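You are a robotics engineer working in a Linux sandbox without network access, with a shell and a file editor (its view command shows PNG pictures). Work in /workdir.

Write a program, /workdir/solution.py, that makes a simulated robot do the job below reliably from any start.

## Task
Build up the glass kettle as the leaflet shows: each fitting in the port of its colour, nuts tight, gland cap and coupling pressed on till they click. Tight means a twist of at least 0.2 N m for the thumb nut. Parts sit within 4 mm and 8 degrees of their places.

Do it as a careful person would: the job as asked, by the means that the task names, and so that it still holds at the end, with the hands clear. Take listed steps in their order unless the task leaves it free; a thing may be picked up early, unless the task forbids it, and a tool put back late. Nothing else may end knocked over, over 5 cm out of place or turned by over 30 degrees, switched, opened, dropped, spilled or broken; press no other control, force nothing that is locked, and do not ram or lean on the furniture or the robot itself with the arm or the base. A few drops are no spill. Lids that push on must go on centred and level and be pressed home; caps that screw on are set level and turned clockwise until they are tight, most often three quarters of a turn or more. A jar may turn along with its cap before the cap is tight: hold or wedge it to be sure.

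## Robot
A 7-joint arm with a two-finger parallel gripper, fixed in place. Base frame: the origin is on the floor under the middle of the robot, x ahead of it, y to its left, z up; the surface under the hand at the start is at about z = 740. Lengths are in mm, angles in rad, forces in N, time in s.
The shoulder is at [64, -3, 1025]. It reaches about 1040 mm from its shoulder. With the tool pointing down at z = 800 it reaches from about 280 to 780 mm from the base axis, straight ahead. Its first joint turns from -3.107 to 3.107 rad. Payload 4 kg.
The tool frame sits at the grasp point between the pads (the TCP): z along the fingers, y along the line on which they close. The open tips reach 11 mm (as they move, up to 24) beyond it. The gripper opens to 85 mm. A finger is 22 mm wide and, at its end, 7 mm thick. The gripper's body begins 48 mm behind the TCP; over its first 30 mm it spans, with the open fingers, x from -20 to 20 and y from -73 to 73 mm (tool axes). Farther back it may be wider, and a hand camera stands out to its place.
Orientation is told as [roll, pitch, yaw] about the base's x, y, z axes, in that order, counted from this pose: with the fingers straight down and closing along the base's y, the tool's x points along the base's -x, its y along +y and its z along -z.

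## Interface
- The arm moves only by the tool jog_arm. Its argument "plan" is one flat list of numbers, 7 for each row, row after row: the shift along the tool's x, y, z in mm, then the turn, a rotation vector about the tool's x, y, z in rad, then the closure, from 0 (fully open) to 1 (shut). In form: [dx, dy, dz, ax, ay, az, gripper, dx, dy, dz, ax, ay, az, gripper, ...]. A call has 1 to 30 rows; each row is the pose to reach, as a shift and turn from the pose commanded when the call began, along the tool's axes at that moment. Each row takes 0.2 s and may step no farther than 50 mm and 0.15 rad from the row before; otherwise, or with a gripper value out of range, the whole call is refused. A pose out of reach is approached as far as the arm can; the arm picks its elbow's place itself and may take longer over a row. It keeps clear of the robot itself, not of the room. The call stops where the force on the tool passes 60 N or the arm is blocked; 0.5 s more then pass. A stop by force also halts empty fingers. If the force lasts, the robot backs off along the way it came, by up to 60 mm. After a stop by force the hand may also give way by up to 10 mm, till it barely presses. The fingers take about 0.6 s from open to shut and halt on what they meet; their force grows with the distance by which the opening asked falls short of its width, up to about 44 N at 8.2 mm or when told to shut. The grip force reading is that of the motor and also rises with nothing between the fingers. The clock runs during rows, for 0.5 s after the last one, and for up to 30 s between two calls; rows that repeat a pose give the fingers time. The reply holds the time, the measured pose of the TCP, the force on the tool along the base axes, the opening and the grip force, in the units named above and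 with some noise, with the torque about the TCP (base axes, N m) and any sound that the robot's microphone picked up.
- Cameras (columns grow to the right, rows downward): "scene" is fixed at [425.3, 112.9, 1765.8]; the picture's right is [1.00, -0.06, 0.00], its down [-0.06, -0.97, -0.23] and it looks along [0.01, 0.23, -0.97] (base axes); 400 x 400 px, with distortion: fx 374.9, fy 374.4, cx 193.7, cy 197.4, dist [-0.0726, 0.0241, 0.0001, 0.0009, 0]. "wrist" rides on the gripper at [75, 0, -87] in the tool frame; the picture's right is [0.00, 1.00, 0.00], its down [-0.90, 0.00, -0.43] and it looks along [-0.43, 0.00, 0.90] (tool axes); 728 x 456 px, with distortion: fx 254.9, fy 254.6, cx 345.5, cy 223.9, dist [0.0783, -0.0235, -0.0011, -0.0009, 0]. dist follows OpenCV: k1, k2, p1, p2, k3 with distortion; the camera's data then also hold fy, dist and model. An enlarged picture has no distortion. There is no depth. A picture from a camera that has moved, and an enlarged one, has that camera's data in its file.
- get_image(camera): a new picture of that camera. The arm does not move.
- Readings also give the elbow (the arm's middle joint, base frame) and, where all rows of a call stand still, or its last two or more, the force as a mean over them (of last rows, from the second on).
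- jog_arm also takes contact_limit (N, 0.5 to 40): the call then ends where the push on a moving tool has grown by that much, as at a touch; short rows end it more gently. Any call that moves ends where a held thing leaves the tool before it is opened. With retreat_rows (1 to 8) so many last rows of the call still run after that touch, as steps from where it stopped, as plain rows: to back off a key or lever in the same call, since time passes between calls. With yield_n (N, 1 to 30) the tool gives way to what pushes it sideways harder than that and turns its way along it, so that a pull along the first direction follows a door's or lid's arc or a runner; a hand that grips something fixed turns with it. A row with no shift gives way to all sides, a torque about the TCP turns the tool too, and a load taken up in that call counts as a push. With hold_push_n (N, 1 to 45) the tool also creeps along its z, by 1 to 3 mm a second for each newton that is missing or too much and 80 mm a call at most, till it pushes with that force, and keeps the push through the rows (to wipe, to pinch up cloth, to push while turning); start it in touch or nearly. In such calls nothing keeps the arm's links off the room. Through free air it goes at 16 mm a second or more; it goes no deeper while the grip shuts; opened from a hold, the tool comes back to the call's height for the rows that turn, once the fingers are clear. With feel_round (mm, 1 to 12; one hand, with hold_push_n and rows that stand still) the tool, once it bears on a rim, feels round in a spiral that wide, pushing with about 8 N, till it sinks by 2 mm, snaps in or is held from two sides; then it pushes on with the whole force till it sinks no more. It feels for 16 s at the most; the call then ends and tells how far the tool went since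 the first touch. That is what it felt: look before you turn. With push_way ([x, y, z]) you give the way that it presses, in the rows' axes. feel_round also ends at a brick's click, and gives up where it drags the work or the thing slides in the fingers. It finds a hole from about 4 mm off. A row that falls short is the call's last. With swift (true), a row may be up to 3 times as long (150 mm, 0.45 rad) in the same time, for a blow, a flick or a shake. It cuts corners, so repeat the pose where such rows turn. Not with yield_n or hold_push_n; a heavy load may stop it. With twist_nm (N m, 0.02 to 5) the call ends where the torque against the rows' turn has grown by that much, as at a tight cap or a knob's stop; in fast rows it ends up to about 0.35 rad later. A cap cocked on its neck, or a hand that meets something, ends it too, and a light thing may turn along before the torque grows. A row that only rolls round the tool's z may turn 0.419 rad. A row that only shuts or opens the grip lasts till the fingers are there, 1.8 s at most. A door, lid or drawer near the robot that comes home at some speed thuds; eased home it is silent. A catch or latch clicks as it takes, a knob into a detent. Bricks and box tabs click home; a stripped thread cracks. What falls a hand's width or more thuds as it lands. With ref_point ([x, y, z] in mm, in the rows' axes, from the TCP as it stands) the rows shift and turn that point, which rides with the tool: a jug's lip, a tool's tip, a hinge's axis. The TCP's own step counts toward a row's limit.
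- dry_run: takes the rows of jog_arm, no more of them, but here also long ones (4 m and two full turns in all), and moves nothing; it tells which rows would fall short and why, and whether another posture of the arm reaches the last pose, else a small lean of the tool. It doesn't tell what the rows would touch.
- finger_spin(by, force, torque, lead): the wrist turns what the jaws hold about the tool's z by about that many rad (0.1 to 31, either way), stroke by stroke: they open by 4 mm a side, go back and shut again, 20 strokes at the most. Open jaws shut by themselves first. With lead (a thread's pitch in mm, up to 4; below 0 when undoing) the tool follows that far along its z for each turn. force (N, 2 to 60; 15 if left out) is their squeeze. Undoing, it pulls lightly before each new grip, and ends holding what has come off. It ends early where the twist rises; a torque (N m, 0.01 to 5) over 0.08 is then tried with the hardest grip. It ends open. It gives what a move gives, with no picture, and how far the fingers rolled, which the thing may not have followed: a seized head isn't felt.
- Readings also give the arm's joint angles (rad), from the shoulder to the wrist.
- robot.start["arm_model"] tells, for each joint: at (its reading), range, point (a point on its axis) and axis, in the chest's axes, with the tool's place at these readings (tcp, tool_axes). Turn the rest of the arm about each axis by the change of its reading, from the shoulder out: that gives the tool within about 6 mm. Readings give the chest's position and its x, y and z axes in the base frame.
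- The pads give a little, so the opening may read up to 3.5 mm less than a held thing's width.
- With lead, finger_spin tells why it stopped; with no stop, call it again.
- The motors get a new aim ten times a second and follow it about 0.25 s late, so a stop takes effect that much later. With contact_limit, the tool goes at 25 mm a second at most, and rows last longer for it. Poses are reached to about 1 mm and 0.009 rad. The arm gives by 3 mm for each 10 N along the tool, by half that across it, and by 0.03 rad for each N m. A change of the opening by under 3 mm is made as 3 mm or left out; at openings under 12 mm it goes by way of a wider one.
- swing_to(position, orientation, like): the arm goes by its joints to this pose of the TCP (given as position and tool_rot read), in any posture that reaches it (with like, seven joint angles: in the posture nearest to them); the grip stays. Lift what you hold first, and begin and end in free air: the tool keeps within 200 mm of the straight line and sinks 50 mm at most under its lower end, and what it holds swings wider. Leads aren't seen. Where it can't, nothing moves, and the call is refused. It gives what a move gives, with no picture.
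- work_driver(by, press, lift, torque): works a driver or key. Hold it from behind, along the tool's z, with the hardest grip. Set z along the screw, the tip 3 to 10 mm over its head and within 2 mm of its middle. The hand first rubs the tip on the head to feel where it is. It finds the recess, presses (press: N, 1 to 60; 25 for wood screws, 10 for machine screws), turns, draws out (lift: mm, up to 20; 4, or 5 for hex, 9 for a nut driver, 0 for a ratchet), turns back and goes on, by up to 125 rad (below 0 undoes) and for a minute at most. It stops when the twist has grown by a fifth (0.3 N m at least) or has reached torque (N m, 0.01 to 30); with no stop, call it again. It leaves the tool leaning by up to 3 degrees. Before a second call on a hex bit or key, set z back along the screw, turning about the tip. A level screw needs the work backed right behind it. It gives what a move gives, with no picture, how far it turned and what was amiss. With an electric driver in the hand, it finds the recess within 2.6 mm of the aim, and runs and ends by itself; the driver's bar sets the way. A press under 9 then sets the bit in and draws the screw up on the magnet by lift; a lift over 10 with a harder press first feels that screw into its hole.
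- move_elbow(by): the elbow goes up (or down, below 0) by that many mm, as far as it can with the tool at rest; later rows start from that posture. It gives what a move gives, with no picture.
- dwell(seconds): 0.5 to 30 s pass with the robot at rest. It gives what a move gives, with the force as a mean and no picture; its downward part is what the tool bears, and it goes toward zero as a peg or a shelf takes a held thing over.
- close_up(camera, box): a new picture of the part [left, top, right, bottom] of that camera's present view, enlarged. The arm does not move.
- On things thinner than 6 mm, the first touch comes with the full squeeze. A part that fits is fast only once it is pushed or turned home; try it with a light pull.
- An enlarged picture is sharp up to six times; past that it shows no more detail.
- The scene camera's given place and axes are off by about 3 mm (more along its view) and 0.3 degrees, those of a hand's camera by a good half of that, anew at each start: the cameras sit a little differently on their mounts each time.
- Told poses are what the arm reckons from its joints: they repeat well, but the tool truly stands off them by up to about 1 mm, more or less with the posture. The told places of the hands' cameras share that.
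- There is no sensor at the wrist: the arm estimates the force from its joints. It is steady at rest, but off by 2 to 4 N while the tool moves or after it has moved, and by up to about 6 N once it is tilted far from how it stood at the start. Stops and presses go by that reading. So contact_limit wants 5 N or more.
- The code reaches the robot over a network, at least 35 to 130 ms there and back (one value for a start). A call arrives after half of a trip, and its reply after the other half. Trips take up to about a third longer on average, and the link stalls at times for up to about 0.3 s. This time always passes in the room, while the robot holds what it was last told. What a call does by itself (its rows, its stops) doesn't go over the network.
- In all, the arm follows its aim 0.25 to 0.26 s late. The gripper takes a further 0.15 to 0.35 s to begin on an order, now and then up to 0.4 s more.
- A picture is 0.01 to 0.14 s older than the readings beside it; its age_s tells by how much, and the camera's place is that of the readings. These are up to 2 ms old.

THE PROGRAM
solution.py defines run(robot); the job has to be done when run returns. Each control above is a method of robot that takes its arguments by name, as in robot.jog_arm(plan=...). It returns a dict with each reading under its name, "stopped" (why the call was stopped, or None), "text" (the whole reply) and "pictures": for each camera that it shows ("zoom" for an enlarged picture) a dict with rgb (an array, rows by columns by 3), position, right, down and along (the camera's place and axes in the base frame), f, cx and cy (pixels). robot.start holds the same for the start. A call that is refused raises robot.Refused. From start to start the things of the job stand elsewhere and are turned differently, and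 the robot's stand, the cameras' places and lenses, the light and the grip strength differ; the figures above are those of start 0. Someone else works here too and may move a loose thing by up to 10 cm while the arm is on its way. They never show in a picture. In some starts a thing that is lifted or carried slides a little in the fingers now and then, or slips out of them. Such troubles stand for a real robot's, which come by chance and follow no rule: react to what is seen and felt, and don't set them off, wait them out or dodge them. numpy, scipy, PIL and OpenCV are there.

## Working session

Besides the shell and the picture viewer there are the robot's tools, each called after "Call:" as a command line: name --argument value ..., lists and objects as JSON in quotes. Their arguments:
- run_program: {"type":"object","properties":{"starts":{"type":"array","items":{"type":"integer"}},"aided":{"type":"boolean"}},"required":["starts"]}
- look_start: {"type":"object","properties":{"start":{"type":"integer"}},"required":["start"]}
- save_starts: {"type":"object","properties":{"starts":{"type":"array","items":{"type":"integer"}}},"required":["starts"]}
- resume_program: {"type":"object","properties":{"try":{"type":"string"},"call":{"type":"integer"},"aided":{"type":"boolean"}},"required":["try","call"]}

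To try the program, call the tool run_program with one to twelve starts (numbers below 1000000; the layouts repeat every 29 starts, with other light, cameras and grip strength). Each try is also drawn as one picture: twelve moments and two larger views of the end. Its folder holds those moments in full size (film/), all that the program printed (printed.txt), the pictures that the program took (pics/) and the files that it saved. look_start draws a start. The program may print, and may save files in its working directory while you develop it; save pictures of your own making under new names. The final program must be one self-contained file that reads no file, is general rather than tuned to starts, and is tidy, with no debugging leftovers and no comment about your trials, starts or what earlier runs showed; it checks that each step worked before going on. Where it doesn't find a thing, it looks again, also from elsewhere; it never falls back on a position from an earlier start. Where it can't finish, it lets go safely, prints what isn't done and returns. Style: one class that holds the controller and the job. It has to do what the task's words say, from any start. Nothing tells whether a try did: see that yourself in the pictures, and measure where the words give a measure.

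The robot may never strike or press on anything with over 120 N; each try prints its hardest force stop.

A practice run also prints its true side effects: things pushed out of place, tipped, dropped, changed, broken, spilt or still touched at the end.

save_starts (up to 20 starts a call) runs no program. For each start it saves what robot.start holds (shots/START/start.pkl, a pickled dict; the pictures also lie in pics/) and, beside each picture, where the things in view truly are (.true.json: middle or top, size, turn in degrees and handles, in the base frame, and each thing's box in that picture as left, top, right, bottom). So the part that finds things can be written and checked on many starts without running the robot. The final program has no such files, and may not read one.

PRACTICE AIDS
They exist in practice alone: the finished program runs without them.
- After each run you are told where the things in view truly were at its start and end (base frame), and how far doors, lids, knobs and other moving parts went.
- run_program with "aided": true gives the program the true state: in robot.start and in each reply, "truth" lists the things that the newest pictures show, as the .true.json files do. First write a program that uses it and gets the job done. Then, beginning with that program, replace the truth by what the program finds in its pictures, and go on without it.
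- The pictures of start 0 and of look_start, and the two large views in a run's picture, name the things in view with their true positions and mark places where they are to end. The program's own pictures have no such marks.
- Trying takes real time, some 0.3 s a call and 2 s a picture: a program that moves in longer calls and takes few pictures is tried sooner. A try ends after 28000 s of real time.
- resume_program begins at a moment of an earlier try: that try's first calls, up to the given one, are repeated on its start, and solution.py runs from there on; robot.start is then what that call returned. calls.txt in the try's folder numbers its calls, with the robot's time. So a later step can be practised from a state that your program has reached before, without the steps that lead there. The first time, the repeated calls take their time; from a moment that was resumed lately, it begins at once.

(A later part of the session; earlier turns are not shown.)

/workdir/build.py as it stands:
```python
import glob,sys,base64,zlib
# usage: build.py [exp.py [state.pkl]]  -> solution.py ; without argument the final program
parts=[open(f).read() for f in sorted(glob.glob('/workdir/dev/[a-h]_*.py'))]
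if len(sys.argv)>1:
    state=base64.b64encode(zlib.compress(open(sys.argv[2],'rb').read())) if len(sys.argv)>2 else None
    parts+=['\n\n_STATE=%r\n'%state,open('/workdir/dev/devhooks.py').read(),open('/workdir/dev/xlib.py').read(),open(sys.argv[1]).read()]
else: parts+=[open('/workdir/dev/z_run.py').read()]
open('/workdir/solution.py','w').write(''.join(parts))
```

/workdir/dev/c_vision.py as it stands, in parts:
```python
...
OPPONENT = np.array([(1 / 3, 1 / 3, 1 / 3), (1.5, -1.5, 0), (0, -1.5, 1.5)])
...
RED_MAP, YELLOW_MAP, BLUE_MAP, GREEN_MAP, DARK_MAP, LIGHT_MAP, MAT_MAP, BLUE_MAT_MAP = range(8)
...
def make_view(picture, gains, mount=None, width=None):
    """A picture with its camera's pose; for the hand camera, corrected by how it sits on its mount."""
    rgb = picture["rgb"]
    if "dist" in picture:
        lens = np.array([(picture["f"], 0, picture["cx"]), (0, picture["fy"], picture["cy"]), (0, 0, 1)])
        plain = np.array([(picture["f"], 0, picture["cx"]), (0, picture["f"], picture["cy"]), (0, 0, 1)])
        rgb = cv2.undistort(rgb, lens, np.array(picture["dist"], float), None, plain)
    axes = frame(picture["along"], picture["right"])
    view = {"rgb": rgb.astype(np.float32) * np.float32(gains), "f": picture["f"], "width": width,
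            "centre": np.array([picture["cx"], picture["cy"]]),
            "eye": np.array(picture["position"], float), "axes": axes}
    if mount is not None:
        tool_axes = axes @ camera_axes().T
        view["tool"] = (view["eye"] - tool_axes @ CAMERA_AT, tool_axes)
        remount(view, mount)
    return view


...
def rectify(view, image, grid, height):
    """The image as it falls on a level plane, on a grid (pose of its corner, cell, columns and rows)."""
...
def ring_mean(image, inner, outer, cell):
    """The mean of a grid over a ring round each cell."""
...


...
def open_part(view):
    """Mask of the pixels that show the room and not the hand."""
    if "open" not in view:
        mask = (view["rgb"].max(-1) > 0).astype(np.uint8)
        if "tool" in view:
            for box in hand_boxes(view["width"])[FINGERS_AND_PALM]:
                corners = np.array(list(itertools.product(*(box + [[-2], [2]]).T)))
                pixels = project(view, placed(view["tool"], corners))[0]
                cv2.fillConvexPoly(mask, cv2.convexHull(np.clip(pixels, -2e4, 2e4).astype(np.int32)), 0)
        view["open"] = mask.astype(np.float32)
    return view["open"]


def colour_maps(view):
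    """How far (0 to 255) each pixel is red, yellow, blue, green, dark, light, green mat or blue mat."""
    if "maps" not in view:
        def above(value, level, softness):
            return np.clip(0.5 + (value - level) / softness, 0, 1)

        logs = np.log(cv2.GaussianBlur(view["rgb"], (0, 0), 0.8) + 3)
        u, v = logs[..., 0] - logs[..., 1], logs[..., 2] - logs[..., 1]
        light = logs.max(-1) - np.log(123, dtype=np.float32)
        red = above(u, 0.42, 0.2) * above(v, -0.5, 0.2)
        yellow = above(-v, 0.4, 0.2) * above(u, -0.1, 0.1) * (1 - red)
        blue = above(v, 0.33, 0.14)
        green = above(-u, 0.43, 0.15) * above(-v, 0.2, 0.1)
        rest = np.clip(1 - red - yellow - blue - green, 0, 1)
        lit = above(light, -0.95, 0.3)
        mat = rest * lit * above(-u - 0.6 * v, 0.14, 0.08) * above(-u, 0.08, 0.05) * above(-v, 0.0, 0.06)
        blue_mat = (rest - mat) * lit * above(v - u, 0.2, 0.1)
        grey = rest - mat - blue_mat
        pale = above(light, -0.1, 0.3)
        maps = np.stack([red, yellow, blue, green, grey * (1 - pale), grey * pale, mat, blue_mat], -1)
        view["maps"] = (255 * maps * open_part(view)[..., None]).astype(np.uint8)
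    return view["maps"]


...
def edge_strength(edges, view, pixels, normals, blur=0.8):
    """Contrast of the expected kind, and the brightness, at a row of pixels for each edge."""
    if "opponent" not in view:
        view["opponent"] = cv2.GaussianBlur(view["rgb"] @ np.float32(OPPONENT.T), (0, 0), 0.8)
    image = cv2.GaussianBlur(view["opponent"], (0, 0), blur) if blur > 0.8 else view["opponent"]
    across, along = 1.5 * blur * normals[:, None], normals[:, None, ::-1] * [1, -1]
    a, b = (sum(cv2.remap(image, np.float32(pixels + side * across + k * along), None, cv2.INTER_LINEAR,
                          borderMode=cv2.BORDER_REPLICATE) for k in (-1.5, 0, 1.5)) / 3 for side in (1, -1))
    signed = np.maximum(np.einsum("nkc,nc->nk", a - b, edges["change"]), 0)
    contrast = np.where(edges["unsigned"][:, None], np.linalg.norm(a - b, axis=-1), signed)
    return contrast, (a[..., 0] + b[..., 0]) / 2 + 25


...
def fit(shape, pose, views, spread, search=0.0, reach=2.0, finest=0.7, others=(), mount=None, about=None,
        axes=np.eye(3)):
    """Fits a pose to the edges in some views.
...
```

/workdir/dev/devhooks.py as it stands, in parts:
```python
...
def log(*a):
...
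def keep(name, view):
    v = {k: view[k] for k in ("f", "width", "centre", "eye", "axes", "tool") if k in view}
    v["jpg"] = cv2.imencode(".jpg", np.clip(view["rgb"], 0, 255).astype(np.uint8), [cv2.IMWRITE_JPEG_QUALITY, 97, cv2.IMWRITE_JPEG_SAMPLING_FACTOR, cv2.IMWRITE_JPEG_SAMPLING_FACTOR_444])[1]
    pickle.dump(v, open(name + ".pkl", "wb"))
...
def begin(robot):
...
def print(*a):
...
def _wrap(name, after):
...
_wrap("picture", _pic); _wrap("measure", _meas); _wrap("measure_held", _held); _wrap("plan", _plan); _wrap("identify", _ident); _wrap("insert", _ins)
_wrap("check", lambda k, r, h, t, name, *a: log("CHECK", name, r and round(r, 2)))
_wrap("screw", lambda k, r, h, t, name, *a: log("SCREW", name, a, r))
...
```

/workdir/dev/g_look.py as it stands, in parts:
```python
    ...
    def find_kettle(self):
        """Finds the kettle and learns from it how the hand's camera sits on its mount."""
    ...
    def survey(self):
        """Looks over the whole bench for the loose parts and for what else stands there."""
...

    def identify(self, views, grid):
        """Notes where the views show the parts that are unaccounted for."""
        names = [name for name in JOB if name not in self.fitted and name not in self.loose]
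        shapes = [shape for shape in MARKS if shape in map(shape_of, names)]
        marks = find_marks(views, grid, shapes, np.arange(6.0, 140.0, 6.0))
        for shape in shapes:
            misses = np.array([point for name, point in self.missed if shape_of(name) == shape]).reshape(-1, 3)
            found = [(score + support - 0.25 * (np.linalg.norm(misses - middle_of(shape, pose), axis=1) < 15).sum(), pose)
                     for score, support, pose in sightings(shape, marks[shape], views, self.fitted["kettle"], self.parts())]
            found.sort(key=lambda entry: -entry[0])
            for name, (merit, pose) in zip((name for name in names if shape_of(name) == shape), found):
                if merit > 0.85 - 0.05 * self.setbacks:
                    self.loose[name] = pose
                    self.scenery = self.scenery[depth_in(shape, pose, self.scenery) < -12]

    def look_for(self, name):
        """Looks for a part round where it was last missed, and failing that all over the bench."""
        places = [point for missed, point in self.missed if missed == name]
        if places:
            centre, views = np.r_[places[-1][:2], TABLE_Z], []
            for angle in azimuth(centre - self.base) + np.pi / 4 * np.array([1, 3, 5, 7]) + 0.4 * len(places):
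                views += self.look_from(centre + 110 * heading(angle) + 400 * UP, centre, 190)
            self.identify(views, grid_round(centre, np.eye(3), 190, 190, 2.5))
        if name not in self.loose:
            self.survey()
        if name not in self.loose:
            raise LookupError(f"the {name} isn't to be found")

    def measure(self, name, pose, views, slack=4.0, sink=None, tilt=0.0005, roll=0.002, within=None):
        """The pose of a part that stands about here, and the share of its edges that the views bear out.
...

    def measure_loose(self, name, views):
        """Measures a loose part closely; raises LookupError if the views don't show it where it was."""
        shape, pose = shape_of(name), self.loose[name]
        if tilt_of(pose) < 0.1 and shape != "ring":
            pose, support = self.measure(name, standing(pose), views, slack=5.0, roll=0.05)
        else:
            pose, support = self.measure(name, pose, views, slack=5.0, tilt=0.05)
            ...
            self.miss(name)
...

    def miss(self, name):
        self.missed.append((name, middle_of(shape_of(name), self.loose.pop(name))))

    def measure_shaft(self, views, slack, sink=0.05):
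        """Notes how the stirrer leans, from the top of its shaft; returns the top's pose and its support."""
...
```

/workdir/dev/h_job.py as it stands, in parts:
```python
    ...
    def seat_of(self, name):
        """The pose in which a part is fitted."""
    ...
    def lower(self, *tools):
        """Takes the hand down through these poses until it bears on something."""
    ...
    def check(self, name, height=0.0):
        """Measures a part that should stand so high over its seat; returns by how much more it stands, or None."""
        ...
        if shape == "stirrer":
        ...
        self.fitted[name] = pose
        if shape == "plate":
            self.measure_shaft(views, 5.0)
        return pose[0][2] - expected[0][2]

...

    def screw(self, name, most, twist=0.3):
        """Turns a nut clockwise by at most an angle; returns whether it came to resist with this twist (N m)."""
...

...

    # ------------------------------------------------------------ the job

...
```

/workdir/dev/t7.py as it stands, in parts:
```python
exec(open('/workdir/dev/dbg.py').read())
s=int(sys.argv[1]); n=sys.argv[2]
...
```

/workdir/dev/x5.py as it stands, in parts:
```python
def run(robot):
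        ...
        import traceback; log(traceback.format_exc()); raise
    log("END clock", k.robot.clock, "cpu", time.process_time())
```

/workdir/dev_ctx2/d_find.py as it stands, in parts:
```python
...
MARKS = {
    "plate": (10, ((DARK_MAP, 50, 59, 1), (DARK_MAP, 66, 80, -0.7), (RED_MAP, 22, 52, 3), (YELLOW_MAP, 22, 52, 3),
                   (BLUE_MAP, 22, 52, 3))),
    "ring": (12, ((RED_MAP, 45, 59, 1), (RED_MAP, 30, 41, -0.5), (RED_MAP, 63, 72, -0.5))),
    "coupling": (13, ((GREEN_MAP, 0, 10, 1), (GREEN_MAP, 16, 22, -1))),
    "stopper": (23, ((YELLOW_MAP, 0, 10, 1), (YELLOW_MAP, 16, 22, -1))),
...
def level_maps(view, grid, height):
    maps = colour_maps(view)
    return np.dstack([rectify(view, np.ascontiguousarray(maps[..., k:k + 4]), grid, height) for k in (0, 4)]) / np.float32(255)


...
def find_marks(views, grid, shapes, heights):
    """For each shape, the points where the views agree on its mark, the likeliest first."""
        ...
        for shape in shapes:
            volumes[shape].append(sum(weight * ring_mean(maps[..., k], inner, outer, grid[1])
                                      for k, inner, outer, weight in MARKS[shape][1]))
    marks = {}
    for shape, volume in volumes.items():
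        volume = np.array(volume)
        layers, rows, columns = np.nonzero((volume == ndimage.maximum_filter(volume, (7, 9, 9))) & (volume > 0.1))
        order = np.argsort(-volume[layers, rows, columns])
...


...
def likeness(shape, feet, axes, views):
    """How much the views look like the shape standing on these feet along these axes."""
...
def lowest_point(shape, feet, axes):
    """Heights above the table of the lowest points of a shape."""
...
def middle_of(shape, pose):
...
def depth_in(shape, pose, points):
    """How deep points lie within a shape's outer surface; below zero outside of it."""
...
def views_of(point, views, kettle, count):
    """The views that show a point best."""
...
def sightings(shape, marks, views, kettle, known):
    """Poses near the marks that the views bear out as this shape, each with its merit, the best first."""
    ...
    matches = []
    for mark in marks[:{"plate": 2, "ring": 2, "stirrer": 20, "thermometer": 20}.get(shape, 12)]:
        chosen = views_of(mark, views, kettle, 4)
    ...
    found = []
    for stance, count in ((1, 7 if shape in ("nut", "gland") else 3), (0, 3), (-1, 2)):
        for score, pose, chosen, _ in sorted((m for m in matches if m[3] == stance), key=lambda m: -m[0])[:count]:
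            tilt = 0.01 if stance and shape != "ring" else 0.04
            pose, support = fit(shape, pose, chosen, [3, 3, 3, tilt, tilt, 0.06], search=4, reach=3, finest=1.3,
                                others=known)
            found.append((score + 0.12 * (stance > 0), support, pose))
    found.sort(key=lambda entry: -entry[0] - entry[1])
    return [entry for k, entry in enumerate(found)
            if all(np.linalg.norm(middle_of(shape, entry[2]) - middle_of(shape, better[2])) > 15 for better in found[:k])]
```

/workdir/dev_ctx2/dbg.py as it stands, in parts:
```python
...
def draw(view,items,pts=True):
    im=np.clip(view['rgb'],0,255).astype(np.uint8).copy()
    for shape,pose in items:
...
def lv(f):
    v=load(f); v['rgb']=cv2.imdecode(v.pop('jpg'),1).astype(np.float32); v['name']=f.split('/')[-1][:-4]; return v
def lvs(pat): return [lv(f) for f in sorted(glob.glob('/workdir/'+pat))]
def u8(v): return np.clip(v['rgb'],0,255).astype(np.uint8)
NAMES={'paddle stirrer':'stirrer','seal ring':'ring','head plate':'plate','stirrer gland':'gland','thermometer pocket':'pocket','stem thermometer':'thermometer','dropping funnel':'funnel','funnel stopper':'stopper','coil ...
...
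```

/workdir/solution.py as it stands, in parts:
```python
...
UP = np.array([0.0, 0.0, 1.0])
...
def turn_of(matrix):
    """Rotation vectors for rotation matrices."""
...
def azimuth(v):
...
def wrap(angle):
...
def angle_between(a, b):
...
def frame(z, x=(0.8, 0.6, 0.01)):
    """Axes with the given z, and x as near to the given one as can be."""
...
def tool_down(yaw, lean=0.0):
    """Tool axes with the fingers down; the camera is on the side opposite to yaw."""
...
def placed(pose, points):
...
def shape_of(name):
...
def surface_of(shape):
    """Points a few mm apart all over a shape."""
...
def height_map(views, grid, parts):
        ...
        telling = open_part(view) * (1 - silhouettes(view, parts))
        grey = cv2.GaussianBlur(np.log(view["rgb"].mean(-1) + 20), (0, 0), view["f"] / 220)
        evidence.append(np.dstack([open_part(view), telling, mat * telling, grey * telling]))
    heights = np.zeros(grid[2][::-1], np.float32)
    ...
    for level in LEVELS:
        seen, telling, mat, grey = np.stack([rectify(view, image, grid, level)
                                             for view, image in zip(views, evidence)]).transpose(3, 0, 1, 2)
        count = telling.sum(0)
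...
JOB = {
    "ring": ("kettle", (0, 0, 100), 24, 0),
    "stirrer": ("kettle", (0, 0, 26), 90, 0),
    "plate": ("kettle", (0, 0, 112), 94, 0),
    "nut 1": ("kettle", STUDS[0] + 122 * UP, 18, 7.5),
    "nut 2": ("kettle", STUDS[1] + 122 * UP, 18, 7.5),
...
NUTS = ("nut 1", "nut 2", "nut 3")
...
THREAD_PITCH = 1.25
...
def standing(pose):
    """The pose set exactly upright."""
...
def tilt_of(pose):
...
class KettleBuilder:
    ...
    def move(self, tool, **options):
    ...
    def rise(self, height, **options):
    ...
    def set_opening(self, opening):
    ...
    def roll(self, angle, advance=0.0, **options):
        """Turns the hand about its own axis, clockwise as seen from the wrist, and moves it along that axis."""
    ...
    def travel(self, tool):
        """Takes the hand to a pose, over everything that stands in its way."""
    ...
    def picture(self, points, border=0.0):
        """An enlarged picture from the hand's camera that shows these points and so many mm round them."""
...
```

View /workdir/pics/m1.png

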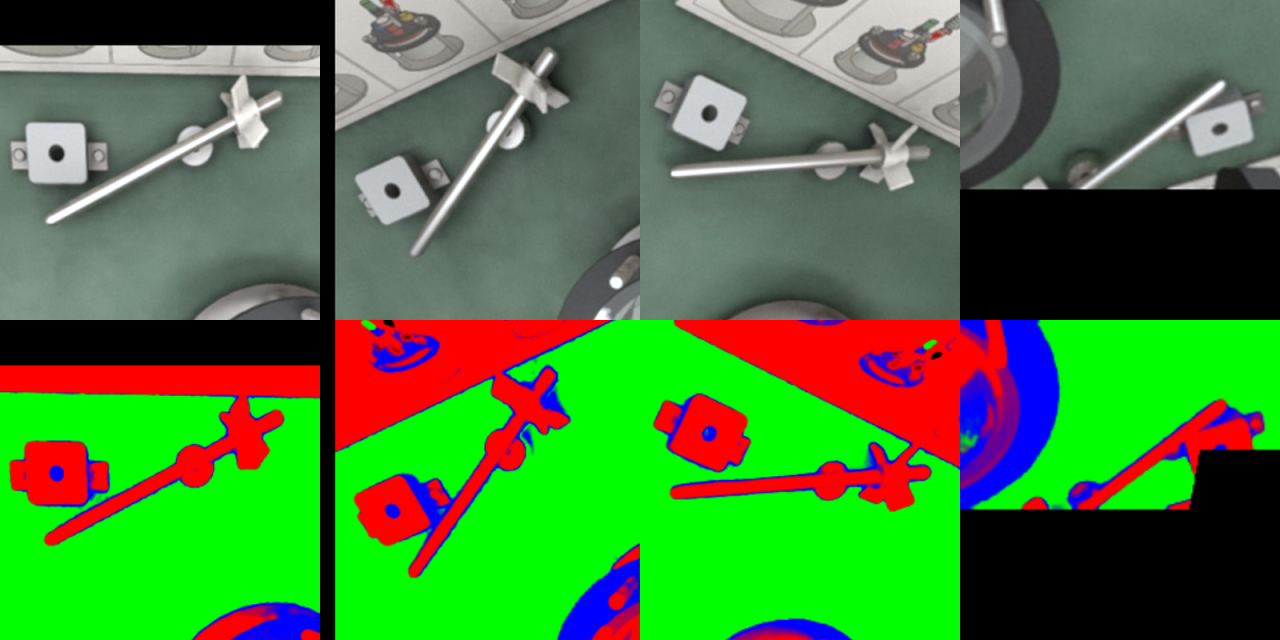

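View /workdir/pics/m.png

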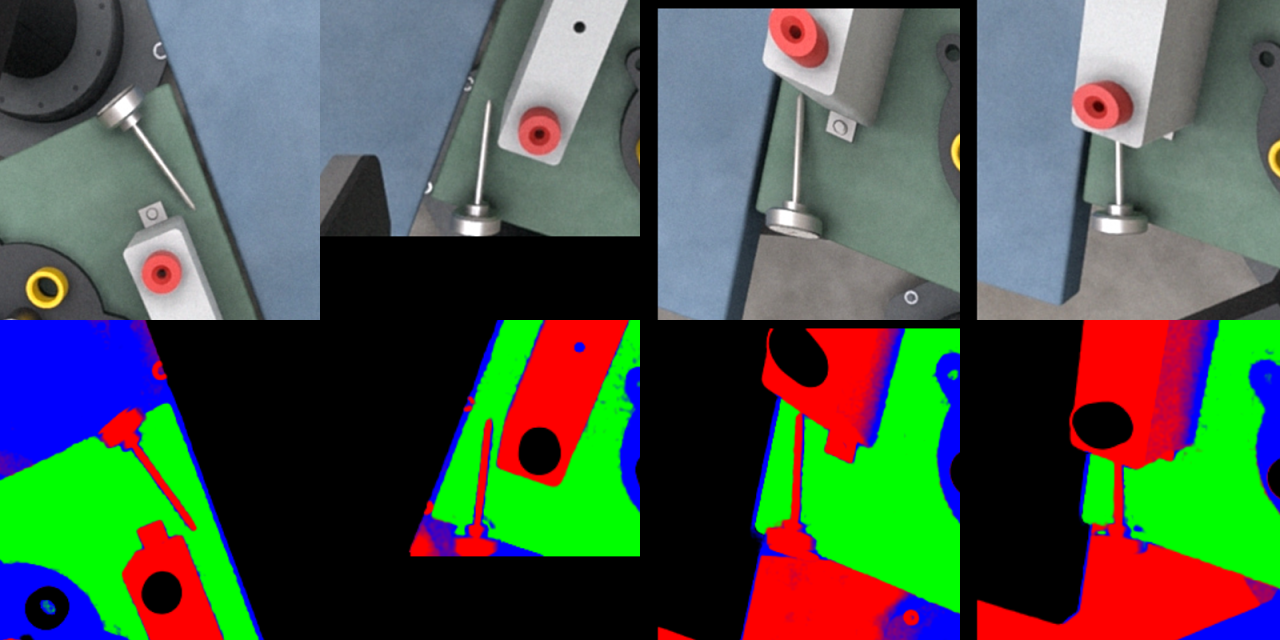

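```bash
cd /workdir && cp -r dev dev_ctx3 && python3 - <<'E'
def sub(p,a,b,c=1):
    s=open(p).read(); assert s.count(a)>=1,(p,a); assert c==0 or s.count(a)==c,(p,a,s.count(a)); open(p,'w').write(s.replace(a,b))
p='dev/c_vision.py'
sub(p,'''    view = {"rgb": rgb.astype(np.float32) * np.float32(gains), "f": picture["f"], "width": width,''','''    view = {"rgb": rgb, "gains": np.float32(gains), "f": picture["f"], "width": width,''')
sub(p,'''        view["open"] = mask.astype(np.float32)''','''        view["open"] = mask''')
sub(p,'''cv2.GaussianBlur(view["rgb"], (0, 0), 0.8) + 3)''','''cv2.GaussianBlur(view["rgb"] * view["gains"], (0, 0), 0.8) + 3)''')
sub(p,'''cv2.GaussianBlur(view["rgb"] @ np.float32(OPPONENT.T), (0, 0), 0.8)''','''cv2.GaussianBlur((view["rgb"] * view["gains"]) @ np.float32(OPPONENT.T), (0, 0), 0.8)''')
p='dev/d_find.py'
sub(p,'''            volumes[shape].append(sum(weight * ring_mean(maps[..., k], inner, outer, grid[1])
                                      for k, inner, outer, weight in MARKS[shape][1]))''','''            volumes[shape].append(np.int16(1000 * sum(weight * ring_mean(maps[..., k], inner, outer, grid[1])
                                                      for k, inner, outer, weight in MARKS[shape][1])))''')
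sub(p,'''        volume = np.array(volume)
        layers, rows, columns = np.nonzero((volume == ndimage.maximum_filter(volume, (7, 9, 9))) & (volume > 0.1))''','''        volume = np.array(volume) + np.linspace(0.9, 0, np.size(volume)).reshape(np.shape(volume))
        layers, rows, columns = np.nonzero((volume == ndimage.maximum_filter(volume, (7, 9, 9))) & (volume > 100))''')
sub(p,'''"stirrer": 20, "thermometer": 20}''','''"stirrer": 40, "thermometer": 30}''')
sub(p,'''    for stance, count in ((1, 7 if shape in ("nut", "gland") else 3), (0, 3), (-1, 2)):
        for score, pose, chosen, _ in sorted((m for m in matches if m[3] == stance), key=lambda m: -m[0])[:count]:
            tilt = 0.01 if stance and shape != "ring" else 0.04
            pose, support = fit(shape, pose, chosen, [3, 3, 3, tilt, tilt, 0.06], search=4, reach=3, finest=1.3,
                                others=known)
            found.append((score + 0.12 * (stance > 0), support, pose))
    found.sort(key=lambda entry: -entry[0] - entry[1])
    return [entry for k, entry in enumerate(found)
            if all(np.linalg.norm(middle_of(shape, entry[2]) - middle_of(shape, better[2])) > 15 for better in found[:k])]
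''','''    for stance, count in ((1, 7), (0, 10 if shape in ("stirrer", "thermometer") else 4), (-1, 2)):
        for score, pose, chosen, _ in sorted((m for m in matches if m[3] == stance), key=lambda m: -m[0])[:count]:
            tilt = 0.01 if stance and shape != "ring" else 0.04
            pose, support = fit(shape, pose, chosen, [3, 3, 3, tilt, tilt, 0.06], search=4, reach=3, finest=1.3,
                                others=known)
            found.append((score + support + 0.12 * (stance > 0), pose))
    found.sort(key=lambda entry: -entry[0])
    return [(merit, pose) for k, (merit, pose) in enumerate(found)
            if not any(np.linalg.norm(middle_of(shape, pose) - middle_of(shape, better)) < 10
                       and angle_between(pose[1][:, 2], better[1][:, 2]) < 0.3 for _, better in found[:k])]
''')
sub(p,'''        maps = colour_maps(view)
        mat = (maps[..., MAT_MAP].astype(int)''','''        maps = colour_maps(view)
        del view["maps"]
        mat = (maps[..., MAT_MAP].astype(int)''')
sub(p,'''        grey = cv2.GaussianBlur(np.log(view["rgb"].mean(-1) + 20), (0, 0), view["f"] / 220)
        evidence.append(np.dstack([open_part(view), telling, mat * telling, grey * telling]))''','''        grey = cv2.GaussianBlur(np.log(view["rgb"] @ view["gains"] / 60 + 1), (0, 0), view["f"] / 220)
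        evidence.append(np.uint8(80 * np.dstack([open_part(view), telling, mat * telling, grey * telling]) + 0.5))''')
sub(p,'''        seen, telling, mat, grey = np.stack([rectify(view, image, grid, level)
                                             for view, image in zip(views, evidence)]).transpose(3, 0, 1, 2)''','''        layers = np.stack([rectify(view, image, grid, level) for view, image in zip(views, evidence)])
        seen, telling, mat, grey = layers.transpose(3, 0, 1, 2) / np.float32(80)''')
p='dev/g_look.py'
s=open(p).read()
a=s.index('    def identify(self'); b=s.index('    def look_for(self')
s=s[:a]+'''    def candidates(self, views, grid):
        """The shapes and poses that the views suggest for the parts that are unaccounted for."""
        wanted = [shape_of(name) for name in JOB if name not in self.fitted and name not in self.loose]
        marks = find_marks(views, grid, [shape for shape in MARKS if shape in wanted], np.arange(6.0, 140.0, 6.0))
        known, candidates = self.parts(), []
        for shape in marks:
            found, count = sightings(shape, marks[shape], views, self.fitted["kettle"], known), wanted.count(shape)
            bar = found[:count][-1][0] - 0.4 if found else 0.0
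            found = [(shape, pose) for merit, pose in found[:count + 7] if merit > max(bar, 0.7)]
            known = known + found * (len(found) <= count)
            candidates += found
        return candidates

    def identify(self, views, grid):
        """Looks closely at what the views suggest, from where they were taken, and notes the parts that are there."""
        candidates = [(shape, pose, views_of(middle_of(shape, pose), views, self.fitted["kettle"], 3), [])
                      for shape, pose in self.candidates(views, grid)]
        for view in views[::-1]:
            due = [entry for entry in candidates if any(view is other for other in entry[2])]
            if due:
                self.travel(view["tool"])
            for shape, pose, _, enlarged in due:
                enlarged.append(self.picture(placed(pose, surface_of(shape)), 20))
        for shape in MARKS:
            found = [self.judge(shape, pose, [dict(view) for view in enlarged])
                     for other, pose, _, enlarged in candidates if other == shape and len(enlarged) > 1]
            for merit, pose in sorted(found, key=lambda entry: -entry[0]):
                names = [name for name in JOB if shape_of(name) == shape and name not in {**self.fitted, **self.loose}]
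                mark = placed(pose, MARKS[shape][0] * UP)
                if names and merit > 0.8 and all(depth_in(*part, mark) < -1 for part in self.parts()):
                    self.loose[names[0]] = pose
                    self.scenery = self.scenery[depth_in(shape, pose, self.scenery) < -12]

'''+s[b:]
a=s.index('    def measure_loose(self'); b=s.index('    def miss(self')
s=s[:a]+'''    def judge(self, name, pose, views):
        """How well the views bear out a loose part at about this pose, and its measured pose."""
        shape = shape_of(name)
        if tilt_of(pose) < 0.1 and shape != "ring":
            pose, support = self.measure(name, standing(pose), views, slack=5.0, roll=0.05)
        else:
            pose, support = self.measure(name, pose, views, slack=5.0, tilt=0.05)
        sunk = min(lowest_point(shape, pose[0], pose[1][:, 2]) + 1.0, 0.0)
        sight = views[-1]["eye"] - middle_of(shape, pose)
        return support + likeness(shape, pose[0][None], pose[1][None, :, 2], views)[0], (pose[0] - sunk * sight / sight[2], pose[1])

    def measure_loose(self, name, views):
        """Measures a loose part closely; raises LookupError if the views don't show it where it was."""
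        merit, pose = self.judge(name, self.loose[name], views)
        if merit < 0.7:
            self.miss(name)
            raise LookupError(f"the {name} isn't where it was")
        self.loose[name] = pose

'''+s[b:]
open(p,'w').write(s)
p='dev/h_job.py'
sub(p,'''        if shape == "plate":
            self.measure_shaft(views, 5.0)''','''        if shape == "plate":
            self.fitted["stirrer"] = self.seat_of("stirrer")
            self.measure_shaft(views, 5.0)''')
s=open(p).read()
a=s.index('    def screw(self'); b=s.index('    # ------------------------------------------------------------ the job')
s=s[:a]+'''    def screw(self, name, most, twist):
        """Turns a nut clockwise by at most an angle; returns whether it resisted a fresh stroke with this twist (N m)."""
        foot, lowest = self.fitted[name][0], self.seat_of(name)[0][2]
        self.opening = 36.0
        tool = (foot + 29.5 * UP, tool_down(azimuth(foot - self.base) + np.pi))
        self.travel(above(tool, 30))
        self.lower(tool)
        tight = False
        while most > 0.3 and not tight:
            self.roll(self.joints[6] - 2.0)
            self.move((foot + 29.5 * UP, frame(-UP, self.tool[1][:, 0])))
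            self.set_opening(15)
            if abs(self.width - 25.5) > 3:
                raise RuntimeError(f"the {name} isn't on its stud")
            angle, before = min(max(most, 2.0), 4.0), self.tool[1]
            lead = min(THREAD_PITCH / (2 * np.pi), max(foot[2] - lowest, 0) / angle)
            if self.roll(angle, lead * angle, twist_nm=twist)["stopped"]:
                angle = wrap(turn_of(before.T @ self.tool[1])[2] - 2) + 2
                tight = angle < 1.5
            foot, most = foot - lead * angle * UP, most - angle
            self.set_opening(36)
        self.fitted[name] = (foot, self.fitted[name][1])
        self.rise(35, step=15)
        return tight

    def tighten_nuts(self):
        """Runs all nuts down onto the plate, then tightens them in turn, twice round."""
        for name in NUTS:
            left = self.fitted[name][0][2] - self.seat_of(name)[0][2]
            self.screw(name, (left - 0.6) / THREAD_PITCH * 2 * np.pi, 0.5)
        for most in (16.0, 4.0):
            for name in NUTS:
                if not (self.screw(name, most, 0.3) or self.screw(name, 12.0, 0.22)):
                    raise RuntimeError(f"the {name} doesn't come tight")
        for name in NUTS:
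            proud = self.check(name)
            if proud is None or proud > 2.5:
                raise RuntimeError(f"the {name} isn't down on the plate")

'''+s[b:]
open(p,'w').write(s)
p='dev/devhooks.py'
sub(p,'''for k in ("f", "width",''','''for k in ("gains", "f", "width",''')
sub(p,'''_wrap("check",''','''def _judge(k, r, held, t, name, pose, views):
    log("JUDGE", name, [v["n"] for v in views], middle_of(shape_of(name), r[1]).round(), "tilt %.0f" % np.degrees(tilt_of(r[1])), "merit %.2f" % r[0])
    with open("judged.pkl", "ab") as f: pickle.dump((name, pose, [v["n"] for v in views], r), f)
_wrap("judge", _judge)
_wrap("candidates", lambda k, r, h, t, *a: log("CANDS cpu %.0f" % t, len(r)))
_wrap("check",''')
sub('dev/dbg.py',"v['rgb']=cv2.imdecode(v.pop('jpg'),1).astype(np.float32);","v['rgb']=cv2.imdecode(v.pop('jpg'),1); v.setdefault('gains',np.ones(3,np.float32));")
sub('dev/dbg.py',"def u8(v): return np.clip(v['rgb'],0,255)","def u8(v): return np.clip(v['rgb']*v['gains'],0,255)")
sub('dev/dbg.py',"im=np.clip(view['rgb'],0,255).astype(np.uint8).copy()","im=u8(view).copy()")
E
cat > dev/x6.py <<'E'

def run(robot):
    import resource
    k = begin(robot)
    try:
        k.find_kettle(); k.survey()
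    except Exception:
        import traceback; log(traceback.format_exc()); raise
    log("END clock", k.robot.clock, "cpu", time.process_time(), "mem", resource.getrusage(resource.RUSAGE_SELF).ru_maxrss // 1000)
E
sed -i 's/log("END clock", k.robot.clock, "cpu", time.process_time())/import resource; log("END clock", k.robot.clock, "cpu", time.process_time(), "mem", resource.getrusage(resource.RUSAGE_SELF).ru_maxrss \/\/ 1000)/' dev/x5.py
python3 build.py dev/x6.py; python3 -c "import ast;ast.parse(open('solution.py').read())"
```

```text
Traceback (most recent call last):
  File "<stdin>", line 36, in <module>
  File "<stdin>", line 2, in sub
AssertionError: ('dev/d_find.py', '        maps = colour_maps(view)\n        mat = (maps[..., MAT_MAP].astype(int)')
```

Call:
run_program --starts '[2,8,13]'

```text
start 2: the program crashed; ended at 87 s after 73 calls; force stops 0; side effects: none; picture: runs/022_start2/film.png
truly, at the start (base frame, mm): paddle stirrer middle [670.0, 13.0, 762.0], turned -153.0 degrees; seal ring middle [320.0, -231.0, 746.0], turned -91.0 degrees; head plate middle [338.0, 59.0, 762.0], turned 94.0 degrees; stirrer gland middle [462.0, 181.0, 817.0], turned -90.0 degrees; thermometer pocket middle [369.0, -85.0, 749.0], turned -110.0 degrees; stem thermometer middle [461.0, 281.0, 785.0], turned -102.0 degrees; dropping funnel middle [532.0, -231.0, 756.0], turned 150.0 degrees; funnel stopper middle [320.0, -331.0, 779.0], turned -90.0 degrees; coil condenser middle [647.0, -184.0, 803.0], turned -106.0 degrees; vacuum nozzle middle [440.0, -331.0, 788.0], turned -90.0 degrees; gland cap middle [570.0, 175.0, 747.0], turned -100.0 degrees; stirrer coupling middle [458.0, -215.0, 751.0], turned -20.0 degrees; thumb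 nut middle [475.0, 62.0, 748.0], turned -121.0 degrees; thumb nut middle [634.0, -213.0, 748.0], turned -104.0 degrees; thumb nut middle [680.0, -10.0, 748.0], turned -138.0 degrees; glass kettle middle [503.0, -75.0, 810.0], turned -90.0 degrees
truly, at the end (base frame, mm): paddle stirrer middle [670.0, 13.0, 762.0], turned -153.0 degrees; seal ring middle [320.0, -231.0, 746.0], turned -91.0 degrees; head plate middle [338.0, 59.0, 762.0], turned 94.0 degrees; stirrer gland middle [462.0, 181.0, 817.0], turned -90.0 degrees; thermometer pocket middle [369.0, -85.0, 749.0], turned -110.0 degrees; stem thermometer middle [461.0, 281.0, 785.0], turned -102.0 degrees; dropping funnel middle [532.0, -231.0, 756.0], turned 150.0 degrees; funnel stopper middle [320.0, -331.0, 779.0], turned -90.0 degrees; coil condenser middle [647.0, -184.0, 803.0], turned -106.0 degrees; vacuum nozzle middle [440.0, -331.0, 788.0], turned -90.0 degrees; gland cap middle [570.0, 175.0, 747.0], turned -100.0 degrees; stirrer coupling middle [458.0, -215.0, 751.0], turned -20.0 degrees; thumb nut middle [475.0, 62.0, 748.0], turned -121.0 degrees; thumb nut middle [634.0, -213.0, 748.0], turned -104.0 degrees; thumb nut middle [680.0, -10.0, 748.0], turned -138.0 degrees; green plug middle [467.0, -457.0, 747.0], turned -77.0 degrees
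Traceback (most recent call last):
  File "solution.py", line 1791, in run
    k.find_kettle(); k.survey()
                     ~~~~~~~~^^
  File "solution.py", line 1756, in g
    t = time.process_time(); held = self.held and dict(self.held); r = f(self, *a, **kw); after(self, r, held, time.process_time() - t, *a, **kw); return r
                                                                       ~^^^^^^^^^^^^^^^^
  File "solution.py", line 1215, in survey
    self.identify(close, grid_round(placed(kettle, [0, -10, 0]), kettle[1], 420, 300, 2.5))
    ~~~~~~~~~~~~~^^^^^^^^^^^^^^^^^^^^^^^^^^^^^^^^^^^^^^^^^^^^^^^^^^^^^^^^^^^^^^^^^^^^^^^^^^
  File "solution.py", line 1756, in g
    t = time.process_time(); held = self.held and dict(self.held); r = f(self, *a, **kw); after(self, r, held, time.process_time() - t, *a, **kw); return r
                                                                       ~^^^^^^^^^^^^^^^^
  File "solution.py", line 1230, in identify
    for score, support, pose in sightings(shape, marks[shape], views, self.fitted["kettle"], self.parts())]
        ^^^^^^^^^^^^^^^^^^^^
ValueError: not enough values to unpack (expected 3, got 2)

start 8: the program crashed; ended at 88 s after 75 calls; force stops 0; side effects: none; picture: runs/022_start8/film.png
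truly, at the start (base frame, mm): paddle stirrer middle [539.0, -339.0, 755.0], turned 47.0 degrees; seal ring middle [63.0, -408.0, 746.0], turned 50.0 degrees; head plate middle [245.0, -232.0, 762.0], turned 48.0 degrees; stirrer gland middle [419.0, -234.0, 817.0], turned -135.0 degrees; thermometer pocket middle [332.0, -146.0, 790.0], turned -135.0 degrees; stem thermometer middle [301.0, -90.0, 750.0], turned -105.0 degrees; dropping funnel middle [105.0, -675.0, 758.0], turned 106.0 degrees; funnel stopper middle [-43.0, -496.0, 779.0], turned -135.0 degrees; coil condenser middle [371.0, -526.0, 803.0], turned 140.0 degrees; vacuum nozzle middle [42.0, -581.0, 788.0], turned -135.0 degrees; gland cap middle [410.0, -470.0, 747.0], turned -153.0 degrees; stirrer coupling middle [134.0, -318.0, 751.0], turned -47.0 degrees; thumb nut middle [367.0, -330.0, 748.0], turned 161.0 degrees; thumb nut middle [312.0, -589.0, 748.0], turned 93.0 degrees; thumb nut middle [39.0, -698.0, 748.0], turned -76.0 degrees; glass kettle middle [267.0, -444.0, 810.0], turned -135.0 degrees
truly, at the end (base frame, mm): paddle stirrer middle [539.0, -339.0, 755.0], turned 47.0 degrees; seal ring middle [63.0, -408.0, 746.0], turned 50.0 degrees; head plate middle [245.0, -232.0, 762.0], turned 48.0 degrees; stirrer gland middle [419.0, -234.0, 817.0], turned -135.0 degrees; thermometer pocket middle [332.0, -146.0, 790.0], turned -135.0 degrees; stem thermometer middle [301.0, -90.0, 750.0], turned -105.0 degrees; dropping funnel middle [105.0, -675.0, 758.0], turned 106.0 degrees; funnel stopper middle [-43.0, -496.0, 779.0], turned -135.0 degrees; coil condenser middle [371.0, -526.0, 803.0], turned 140.0 degrees; vacuum nozzle middle [42.0, -581.0, 788.0], turned -135.0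 degrees; gland cap middle [410.0, -470.0, 747.0], turned -153.0 degrees; stirrer coupling middle [134.0, -318.0, 751.0], turned -47.0 degrees; thumb nut middle [367.0, -330.0, 748.0], turned 161.0 degrees; thumb nut middle [312.0, -589.0, 748.0], turned 93.0 degrees; thumb nut middle [39.0, -698.0, 748.0], turned -76.0 degrees; green plug middle [-29.0, -689.0, 747.0], turned -122.0 degrees
Traceback (most recent call last):
  File "solution.py", line 1791, in run
    k.find_kettle(); k.survey()
                     ~~~~~~~~^^
  File "solution.py", line 1756, in g
    t = time.process_time(); held = self.held and dict(self.held); r = f(self, *a, **kw); after(self, r, held, time.process_time() - t, *a, **kw); return r
                                                                       ~^^^^^^^^^^^^^^^^
  File "solution.py", line 1215, in survey
    self.identify(close, grid_round(placed(kettle, [0, -10, 0]), kettle[1], 420, 300, 2.5))
    ~~~~~~~~~~~~~^^^^^^^^^^^^^^^^^^^^^^^^^^^^^^^^^^^^^^^^^^^^^^^^^^^^^^^^^^^^^^^^^^^^^^^^^^
  File "solution.py", line 1756, in g
    t = time.process_time(); held = self.held and dict(self.held); r = f(self, *a, **kw); after(self, r, held, time.process_time() - t, *a, **kw); return r
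                                                                       ~^^^^^^^^^^^^^^^^
  File "solution.py", line 1230, in identify
    for score, support, pose in sightings(shape, marks[shape], views, self.fitted["kettle"], self.parts())]
        ^^^^^^^^^^^^^^^^^^^^
ValueError: not enough values to unpack (expected 3, got 2)

start 13: the program crashed; ended at 87 s after 71 calls; force stops 0; side effects: none; picture: runs/022_start13/film.png
truly, at the start (base frame, mm): paddle stirrer middle [475.0, 463.0, 763.0], turned 145.0 degrees; seal ring middle [503.0, 8.0, 746.0], turned 117.0 degrees; head plate middle [316.0, 252.0, 762.0], turned 135.0 degrees; stirrer gland middle [305.0, 419.0, 817.0], turned -45.0 degrees; thermometer pocket middle [181.0, 292.0, 749.0], turned 1.0 degrees; stem thermometer middle [435.0, 547.0, 750.0], turned 135.0 degrees; dropping funnel middle [674.0, 171.0, 757.0], turned -1.0 degrees; funnel stopper middle [566.0, -43.0, 779.0], turned -45.0 degrees; coil condenser middle [654.0, -51.0, 803.0], turned 39.0 degrees; vacuum nozzle middle [651.0, 42.0, 788.0], turned -45.0 degrees; gland cap middle [590.0, 442.0, 747.0], turned -58.0 degrees; stirrer coupling middle [451.0, 142.0, 751.0], turned 22.0 degrees; thumb nut middle [366.0, 441.0, 748.0], turned 54.0 degrees; thumb nut middle [686.0, 295.0, 748.0], turned 78.0 degrees; thumb nut middle [346.0, 366.0, 748.0], turned 50.0 degrees; collar nut middle [257.0, 535.0, 753.0], turned -45.0 degrees
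truly, at the end (base frame, mm): paddle stirrer middle [475.0, 463.0, 763.0], turned 145.0 degrees; seal ring middle [503.0, 8.0, 746.0], turned 117.0 degrees; head plate middle [316.0, 252.0, 762.0], turned 135.0 degrees; stirrer gland middle [305.0, 419.0, 817.0], turned -45.0 degrees; stem thermometer middle [435.0, 547.0, 750.0], turned 135.0 degrees; dropping funnel middle [674.0, 171.0, 757.0], turned -1.0 degrees; funnel stopper middle [566.0, -43.0, 779.0], turned -45.0 degrees; coil condenser middle [654.0, -51.0, 803.0], turned 39.0 degrees; vacuum nozzle middle [651.0, 42.0, 788.0], turned -45.0 degrees; gland cap middle [590.0, 442.0, 747.0], turned -58.0 degrees; stirrer coupling middle [451.0, 142.0, 751.0], turned 22.0 degrees; thumb nut middle [366.0, 441.0, 748.0], turned 54.0 degrees; thumb nut middle [686.0, 295.0, 748.0], turned 78.0 degrees; thumb nut middle [346.0, 366.0, 748.0], turned 50.0 degrees; green plug middle [760.0, -29.0, 747.0], turned -32.0 degrees; red plug middle [719.0, -52.0, 747.0], turned -48.0 degrees
Traceback (most recent call last):
  File "solution.py", line 1791, in run
    k.find_kettle(); k.survey()
                     ~~~~~~~~^^
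  File "solution.py", line 1756, in g
    t = time.process_time(); held = self.held and dict(self.held); r = f(self, *a, **kw); after(self, r, held, time.process_time() - t, *a, **kw); return r
                                                                       ~^^^^^^^^^^^^^^^^
  File "solution.py", line 1215, in survey
    self.identify(close, grid_round(placed(kettle, [0, -10, 0]), kettle[1], 420, 300, 2.5))
    ~~~~~~~~~~~~~^^^^^^^^^^^^^^^^^^^^^^^^^^^^^^^^^^^^^^^^^^^^^^^^^^^^^^^^^^^^^^^^^^^^^^^^^^
  File "solution.py", line 1756, in g
    t = time.process_time(); held = self.held and dict(self.held); r = f(self, *a, **kw); after(self, r, held, time.process_time() - t, *a, **kw); return r
                                                                       ~^^^^^^^^^^^^^^^^
  File "solution.py", line 1230, in identify
    for score, support, pose in sightings(shape, marks[shape], views, self.fitted["kettle"], self.parts())]
        ^^^^^^^^^^^^^^^^^^^^
ValueError: not enough values to unpack (expected 3, got 2)
```

```bash
cd /workdir && grep -n "def height_map" dev/*.py && cat > ed.py <<'E'
def sub(p,a,b,c=1):
    p=p if '/' in p or p.endswith('.py') else __import__('glob').glob('/workdir/dev/%s_*.py'%p)[0]
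    s=open(p).read(); assert s.count(a)>=1,(p,a); assert c==0 or s.count(a)==c,(p,a,s.count(a)); open(p,'w').write(s.replace(a,b))
def span(p,a,b,new):
    p=p if '/' in p or p.endswith('.py') else __import__('glob').glob('/workdir/dev/%s_*.py'%p)[0]
    s=open(p).read(); assert s.count(a)==1,(p,a,s.count(a)); i=s.index(a); j=s.index(b,i+1) if b else len(s); open(p,'w').write(s[:i]+new+s[j:])
E
python3 - <<'E'
from ed import *
p='e'
sub(p,'''        maps = colour_maps(view)
        mat = (maps[..., MAT_MAP].astype(int)''','''        maps = colour_maps(view)
        del view["maps"]
        mat = (maps[..., MAT_MAP].astype(int)''')
sub(p,'''        grey = cv2.GaussianBlur(np.log(view["rgb"].mean(-1) + 20), (0, 0), view["f"] / 220)
        evidence.append(np.dstack([open_part(view), telling, mat * telling, grey * telling]))''','''        grey = cv2.GaussianBlur(np.log(view["rgb"] @ view["gains"] / 60 + 1), (0, 0), view["f"] / 220)
        evidence.append(np.uint8(70 * np.dstack([open_part(view), telling, mat * telling, grey * telling]) + 0.5))''')
sub(p,'''        seen, telling, mat, grey = np.stack([rectify(view, image, grid, level)
                                             for view, image in zip(views, evidence)]).transpose(3, 0, 1, 2)''','''        layers = np.stack([rectify(view, image, grid, level) for view, image in zip(views, evidence)])
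        seen, telling, mat, grey = layers.transpose(3, 0, 1, 2) / np.float32(70)''')
span('g','    def identify(self','    def look_for(self','''    def candidates(self, views, grid):
        """The shapes and poses that the views suggest for the parts that are unaccounted for."""
        wanted = [shape_of(name) for name in JOB if name not in self.fitted and name not in self.loose]
        marks = find_marks(views, grid, [shape for shape in MARKS if shape in wanted], np.arange(6.0, 140.0, 6.0))
        known, candidates = self.parts(), []
        for shape in marks:
            found, count = sightings(shape, marks[shape], views, self.fitted["kettle"], known), wanted.count(shape)
            bar = found[:count][-1][0] - 0.4 if found else 0.0
            found = [(shape, pose) for merit, pose in found[:count + 7] if merit > max(bar, 0.7)]
            known = known + found * (len(found) <= count)
            candidates += found
        return candidates

    def identify(self, views, grid):
        """Looks closely at what the views suggest, from where they were taken, and notes the parts that are there."""
        candidates = [(shape, pose, views_of(middle_of(shape, pose), views, self.fitted["kettle"], 3), [])
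                      for shape, pose in self.candidates(views, grid)]
        for view in views[::-1]:
            due = [entry for entry in candidates if any(view is other for other in entry[2])]
            if due:
                self.travel(view["tool"])
            for shape, pose, _, enlarged in due:
                enlarged.append(self.picture(placed(pose, surface_of(shape)), 20))
        for shape in MARKS:
            found = [self.judge(shape, pose, [dict(view) for view in enlarged])
                     for other, pose, _, enlarged in candidates if other == shape and len(enlarged) > 1]
            for merit, pose in sorted(found, key=lambda entry: -entry[0]):
                names = [name for name in JOB if shape_of(name) == shape and name not in {**self.fitted, **self.loose}]
                mark = placed(pose, MARKS[shape][0] * UP)
                if names and merit > 0.8 and all(depth_in(*part, mark) < -1 for part in self.parts()):
                    self.loose[names[0]] = pose
                    self.scenery = self.scenery[depth_in(shape, pose, self.scenery) < -12]

''')
span('g','    def measure_loose(self','    def miss(self','''    def judge(self, name, pose, views):
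        """How well the views bear out a loose part at about this pose, and its measured pose."""
        shape = shape_of(name)
        if tilt_of(pose) < 0.1 and shape != "ring":
            pose, support = self.measure(name, standing(pose), views, slack=5.0, roll=0.05)
        else:
            pose, support = self.measure(name, pose, views, slack=5.0, tilt=0.05)
        merit = support + likeness(shape, pose[0][None], pose[1][None, :, 2], views)[0]
        sunk = min(lowest_point(shape, pose[0], pose[1][:, 2]) + 1.0, 0.0)
        sight = views[-1]["eye"] - middle_of(shape, pose)
        return merit, (pose[0] - sunk * sight / sight[2], pose[1])

    def measure_loose(self, name, views):
        """Measures a loose part closely; raises LookupError if the views don't show it where it was."""
        merit, pose = self.judge(name, self.loose[name], views)
        if merit < 0.7:
            self.miss(name)
            raise LookupError(f"the {name} isn't where it was")
        self.loose[name] = pose

''')
sub('h','''        if shape == "plate":
            self.measure_shaft(views, 5.0)''','''        if shape == "plate":
            self.fitted["stirrer"] = self.seat_of("stirrer")
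            self.measure_shaft(views, 5.0)''')
span('h','    def screw(self','    # ------------------------------------------------------------ the job','''    def screw(self, name, most, twist):
        """Turns a nut clockwise by at most an angle; returns whether it resisted a fresh stroke with this twist (N m)."""
        foot, lowest = self.fitted[name][0], self.seat_of(name)[0][2]
        self.opening = 36.0
        tool = (foot + 29.5 * UP, tool_down(azimuth(foot - self.base) + np.pi))
        self.travel(above(tool, 30))
        self.lower(tool)
        tight = False
        while most > 0.3 and not tight:
            self.roll(self.joints[6] - 2.0)
            self.move((foot + 29.5 * UP, frame(-UP, self.tool[1][:, 0])))
            self.set_opening(15)
            if abs(self.width - 25.5) > 3:
                raise RuntimeError(f"the {name} isn't on its stud")
            angle, before = min(max(most, 2.0), 4.0), self.tool[1]
            lead = min(THREAD_PITCH / (2 * np.pi), max(foot[2] - lowest, 0) / angle)
            if self.roll(angle, lead * angle, twist_nm=twist)["stopped"]:
                angle = wrap(turn_of(before.T @ self.tool[1])[2] - 2) + 2
                tight = angle < 1.5
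            foot, most = foot - lead * angle * UP, most - angle
            self.set_opening(36)
        self.fitted[name] = (foot, self.fitted[name][1])
        self.rise(35, step=15)
        return tight

    def tighten_nuts(self):
        """Runs all nuts down onto the plate, then tightens them in turn, twice round."""
        for name in NUTS:
            left = self.fitted[name][0][2] - self.seat_of(name)[0][2]
            self.screw(name, (left - 0.6) / THREAD_PITCH * 2 * np.pi, 0.5)
        for most in (16.0, 4.0):
            for name in NUTS:
                if not (self.screw(name, most, 0.3) or self.screw(name, 12.0, 0.22)):
                    raise RuntimeError(f"the {name} doesn't come tight")
        for name in NUTS:
            proud = self.check(name)
            if proud is None or proud > 2.5:
                raise RuntimeError(f"the {name} isn't down on the plate")

''')
p='dev/devhooks.py'
sub(p,'''for k in ("f", "width",''','''for k in ("gains", "f", "width",''')
sub(p,'''_wrap("check",''','''def _judge(k, r, held, t, name, pose, views):
    log("JUDGE", name, [v["n"] for v in views], middle_of(shape_of(name), r[1]).round(), "tilt %.0f" % np.degrees(tilt_of(r[1])), "merit %.2f" % r[0])
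    with open("judged.pkl", "ab") as f: pickle.dump((name, pose, [v["n"] for v in views], r), f)
_wrap("judge", _judge)
_wrap("candidates", lambda k, r, h, t, *a: log("CANDS cpu %.0f" % t, len(r)))
_wrap("check",''')
sub('dev/dbg.py',"v['rgb']=cv2.imdecode(v.pop('jpg'),1).astype(np.float32);","v['rgb']=cv2.imdecode(v.pop('jpg'),1); v.setdefault('gains',np.ones(3,np.float32));")
sub('dev/dbg.py',"def u8(v): return np.clip(v['rgb'],0,255)","def u8(v): return np.clip(v['rgb']*v['gains'],0,255)")
sub('dev/dbg.py',"im=np.clip(view['rgb'],0,255).astype(np.uint8).copy()","im=u8(view).copy()")
print('ok')
E
python3 build.py dev/x6.py; python3 -c "import ast;ast.parse(open('solution.py').read())"; python3 -m pyflakes solution.py 2>&1 | head; grep -n "def find_marks" -A20 dev/d_find.py
```

```text
dev/e_scenery.py:21:def height_map(views, grid, parts):
ok
python3.13: No module named pyflakes
50:def find_marks(views, grid, shapes, heights):
51-    """For each shape, the points where the views agree on its mark, the likeliest first."""
52-    volumes = {shape: [] for shape in shapes}
53-    for height in heights:
54-        maps = sum(level_maps(view, grid, height) for view in views)
55-        maps /= np.maximum(maps.sum(-1, keepdims=True), 1.5) + 0.3
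56-        for shape in shapes:
57-            volumes[shape].append(np.int16(1000 * sum(weight * ring_mean(maps[..., k], inner, outer, grid[1])
58-                                                      for k, inner, outer, weight in MARKS[shape][1])))
59-    marks = {}
60-    for shape, volume in volumes.items():
61-        volume = np.array(volume) + np.linspace(0.9, 0, np.size(volume)).reshape(np.shape(volume))
62-        layers, rows, columns = np.nonzero((volume == ndimage.maximum_filter(volume, (7, 9, 9))) & (volume > 100))
63-        order = np.argsort(-volume[layers, rows, columns])
64-        marks[shape] = grid_points(grid, rows, columns, heights[layers])[order]
65-    return marks
66-
67-
68-@lru_cache(maxsize=None)
69-def templates_of(shape):
70-    """Sample points on and round a shape and their weights on the colour maps, for each angle of view."""
```

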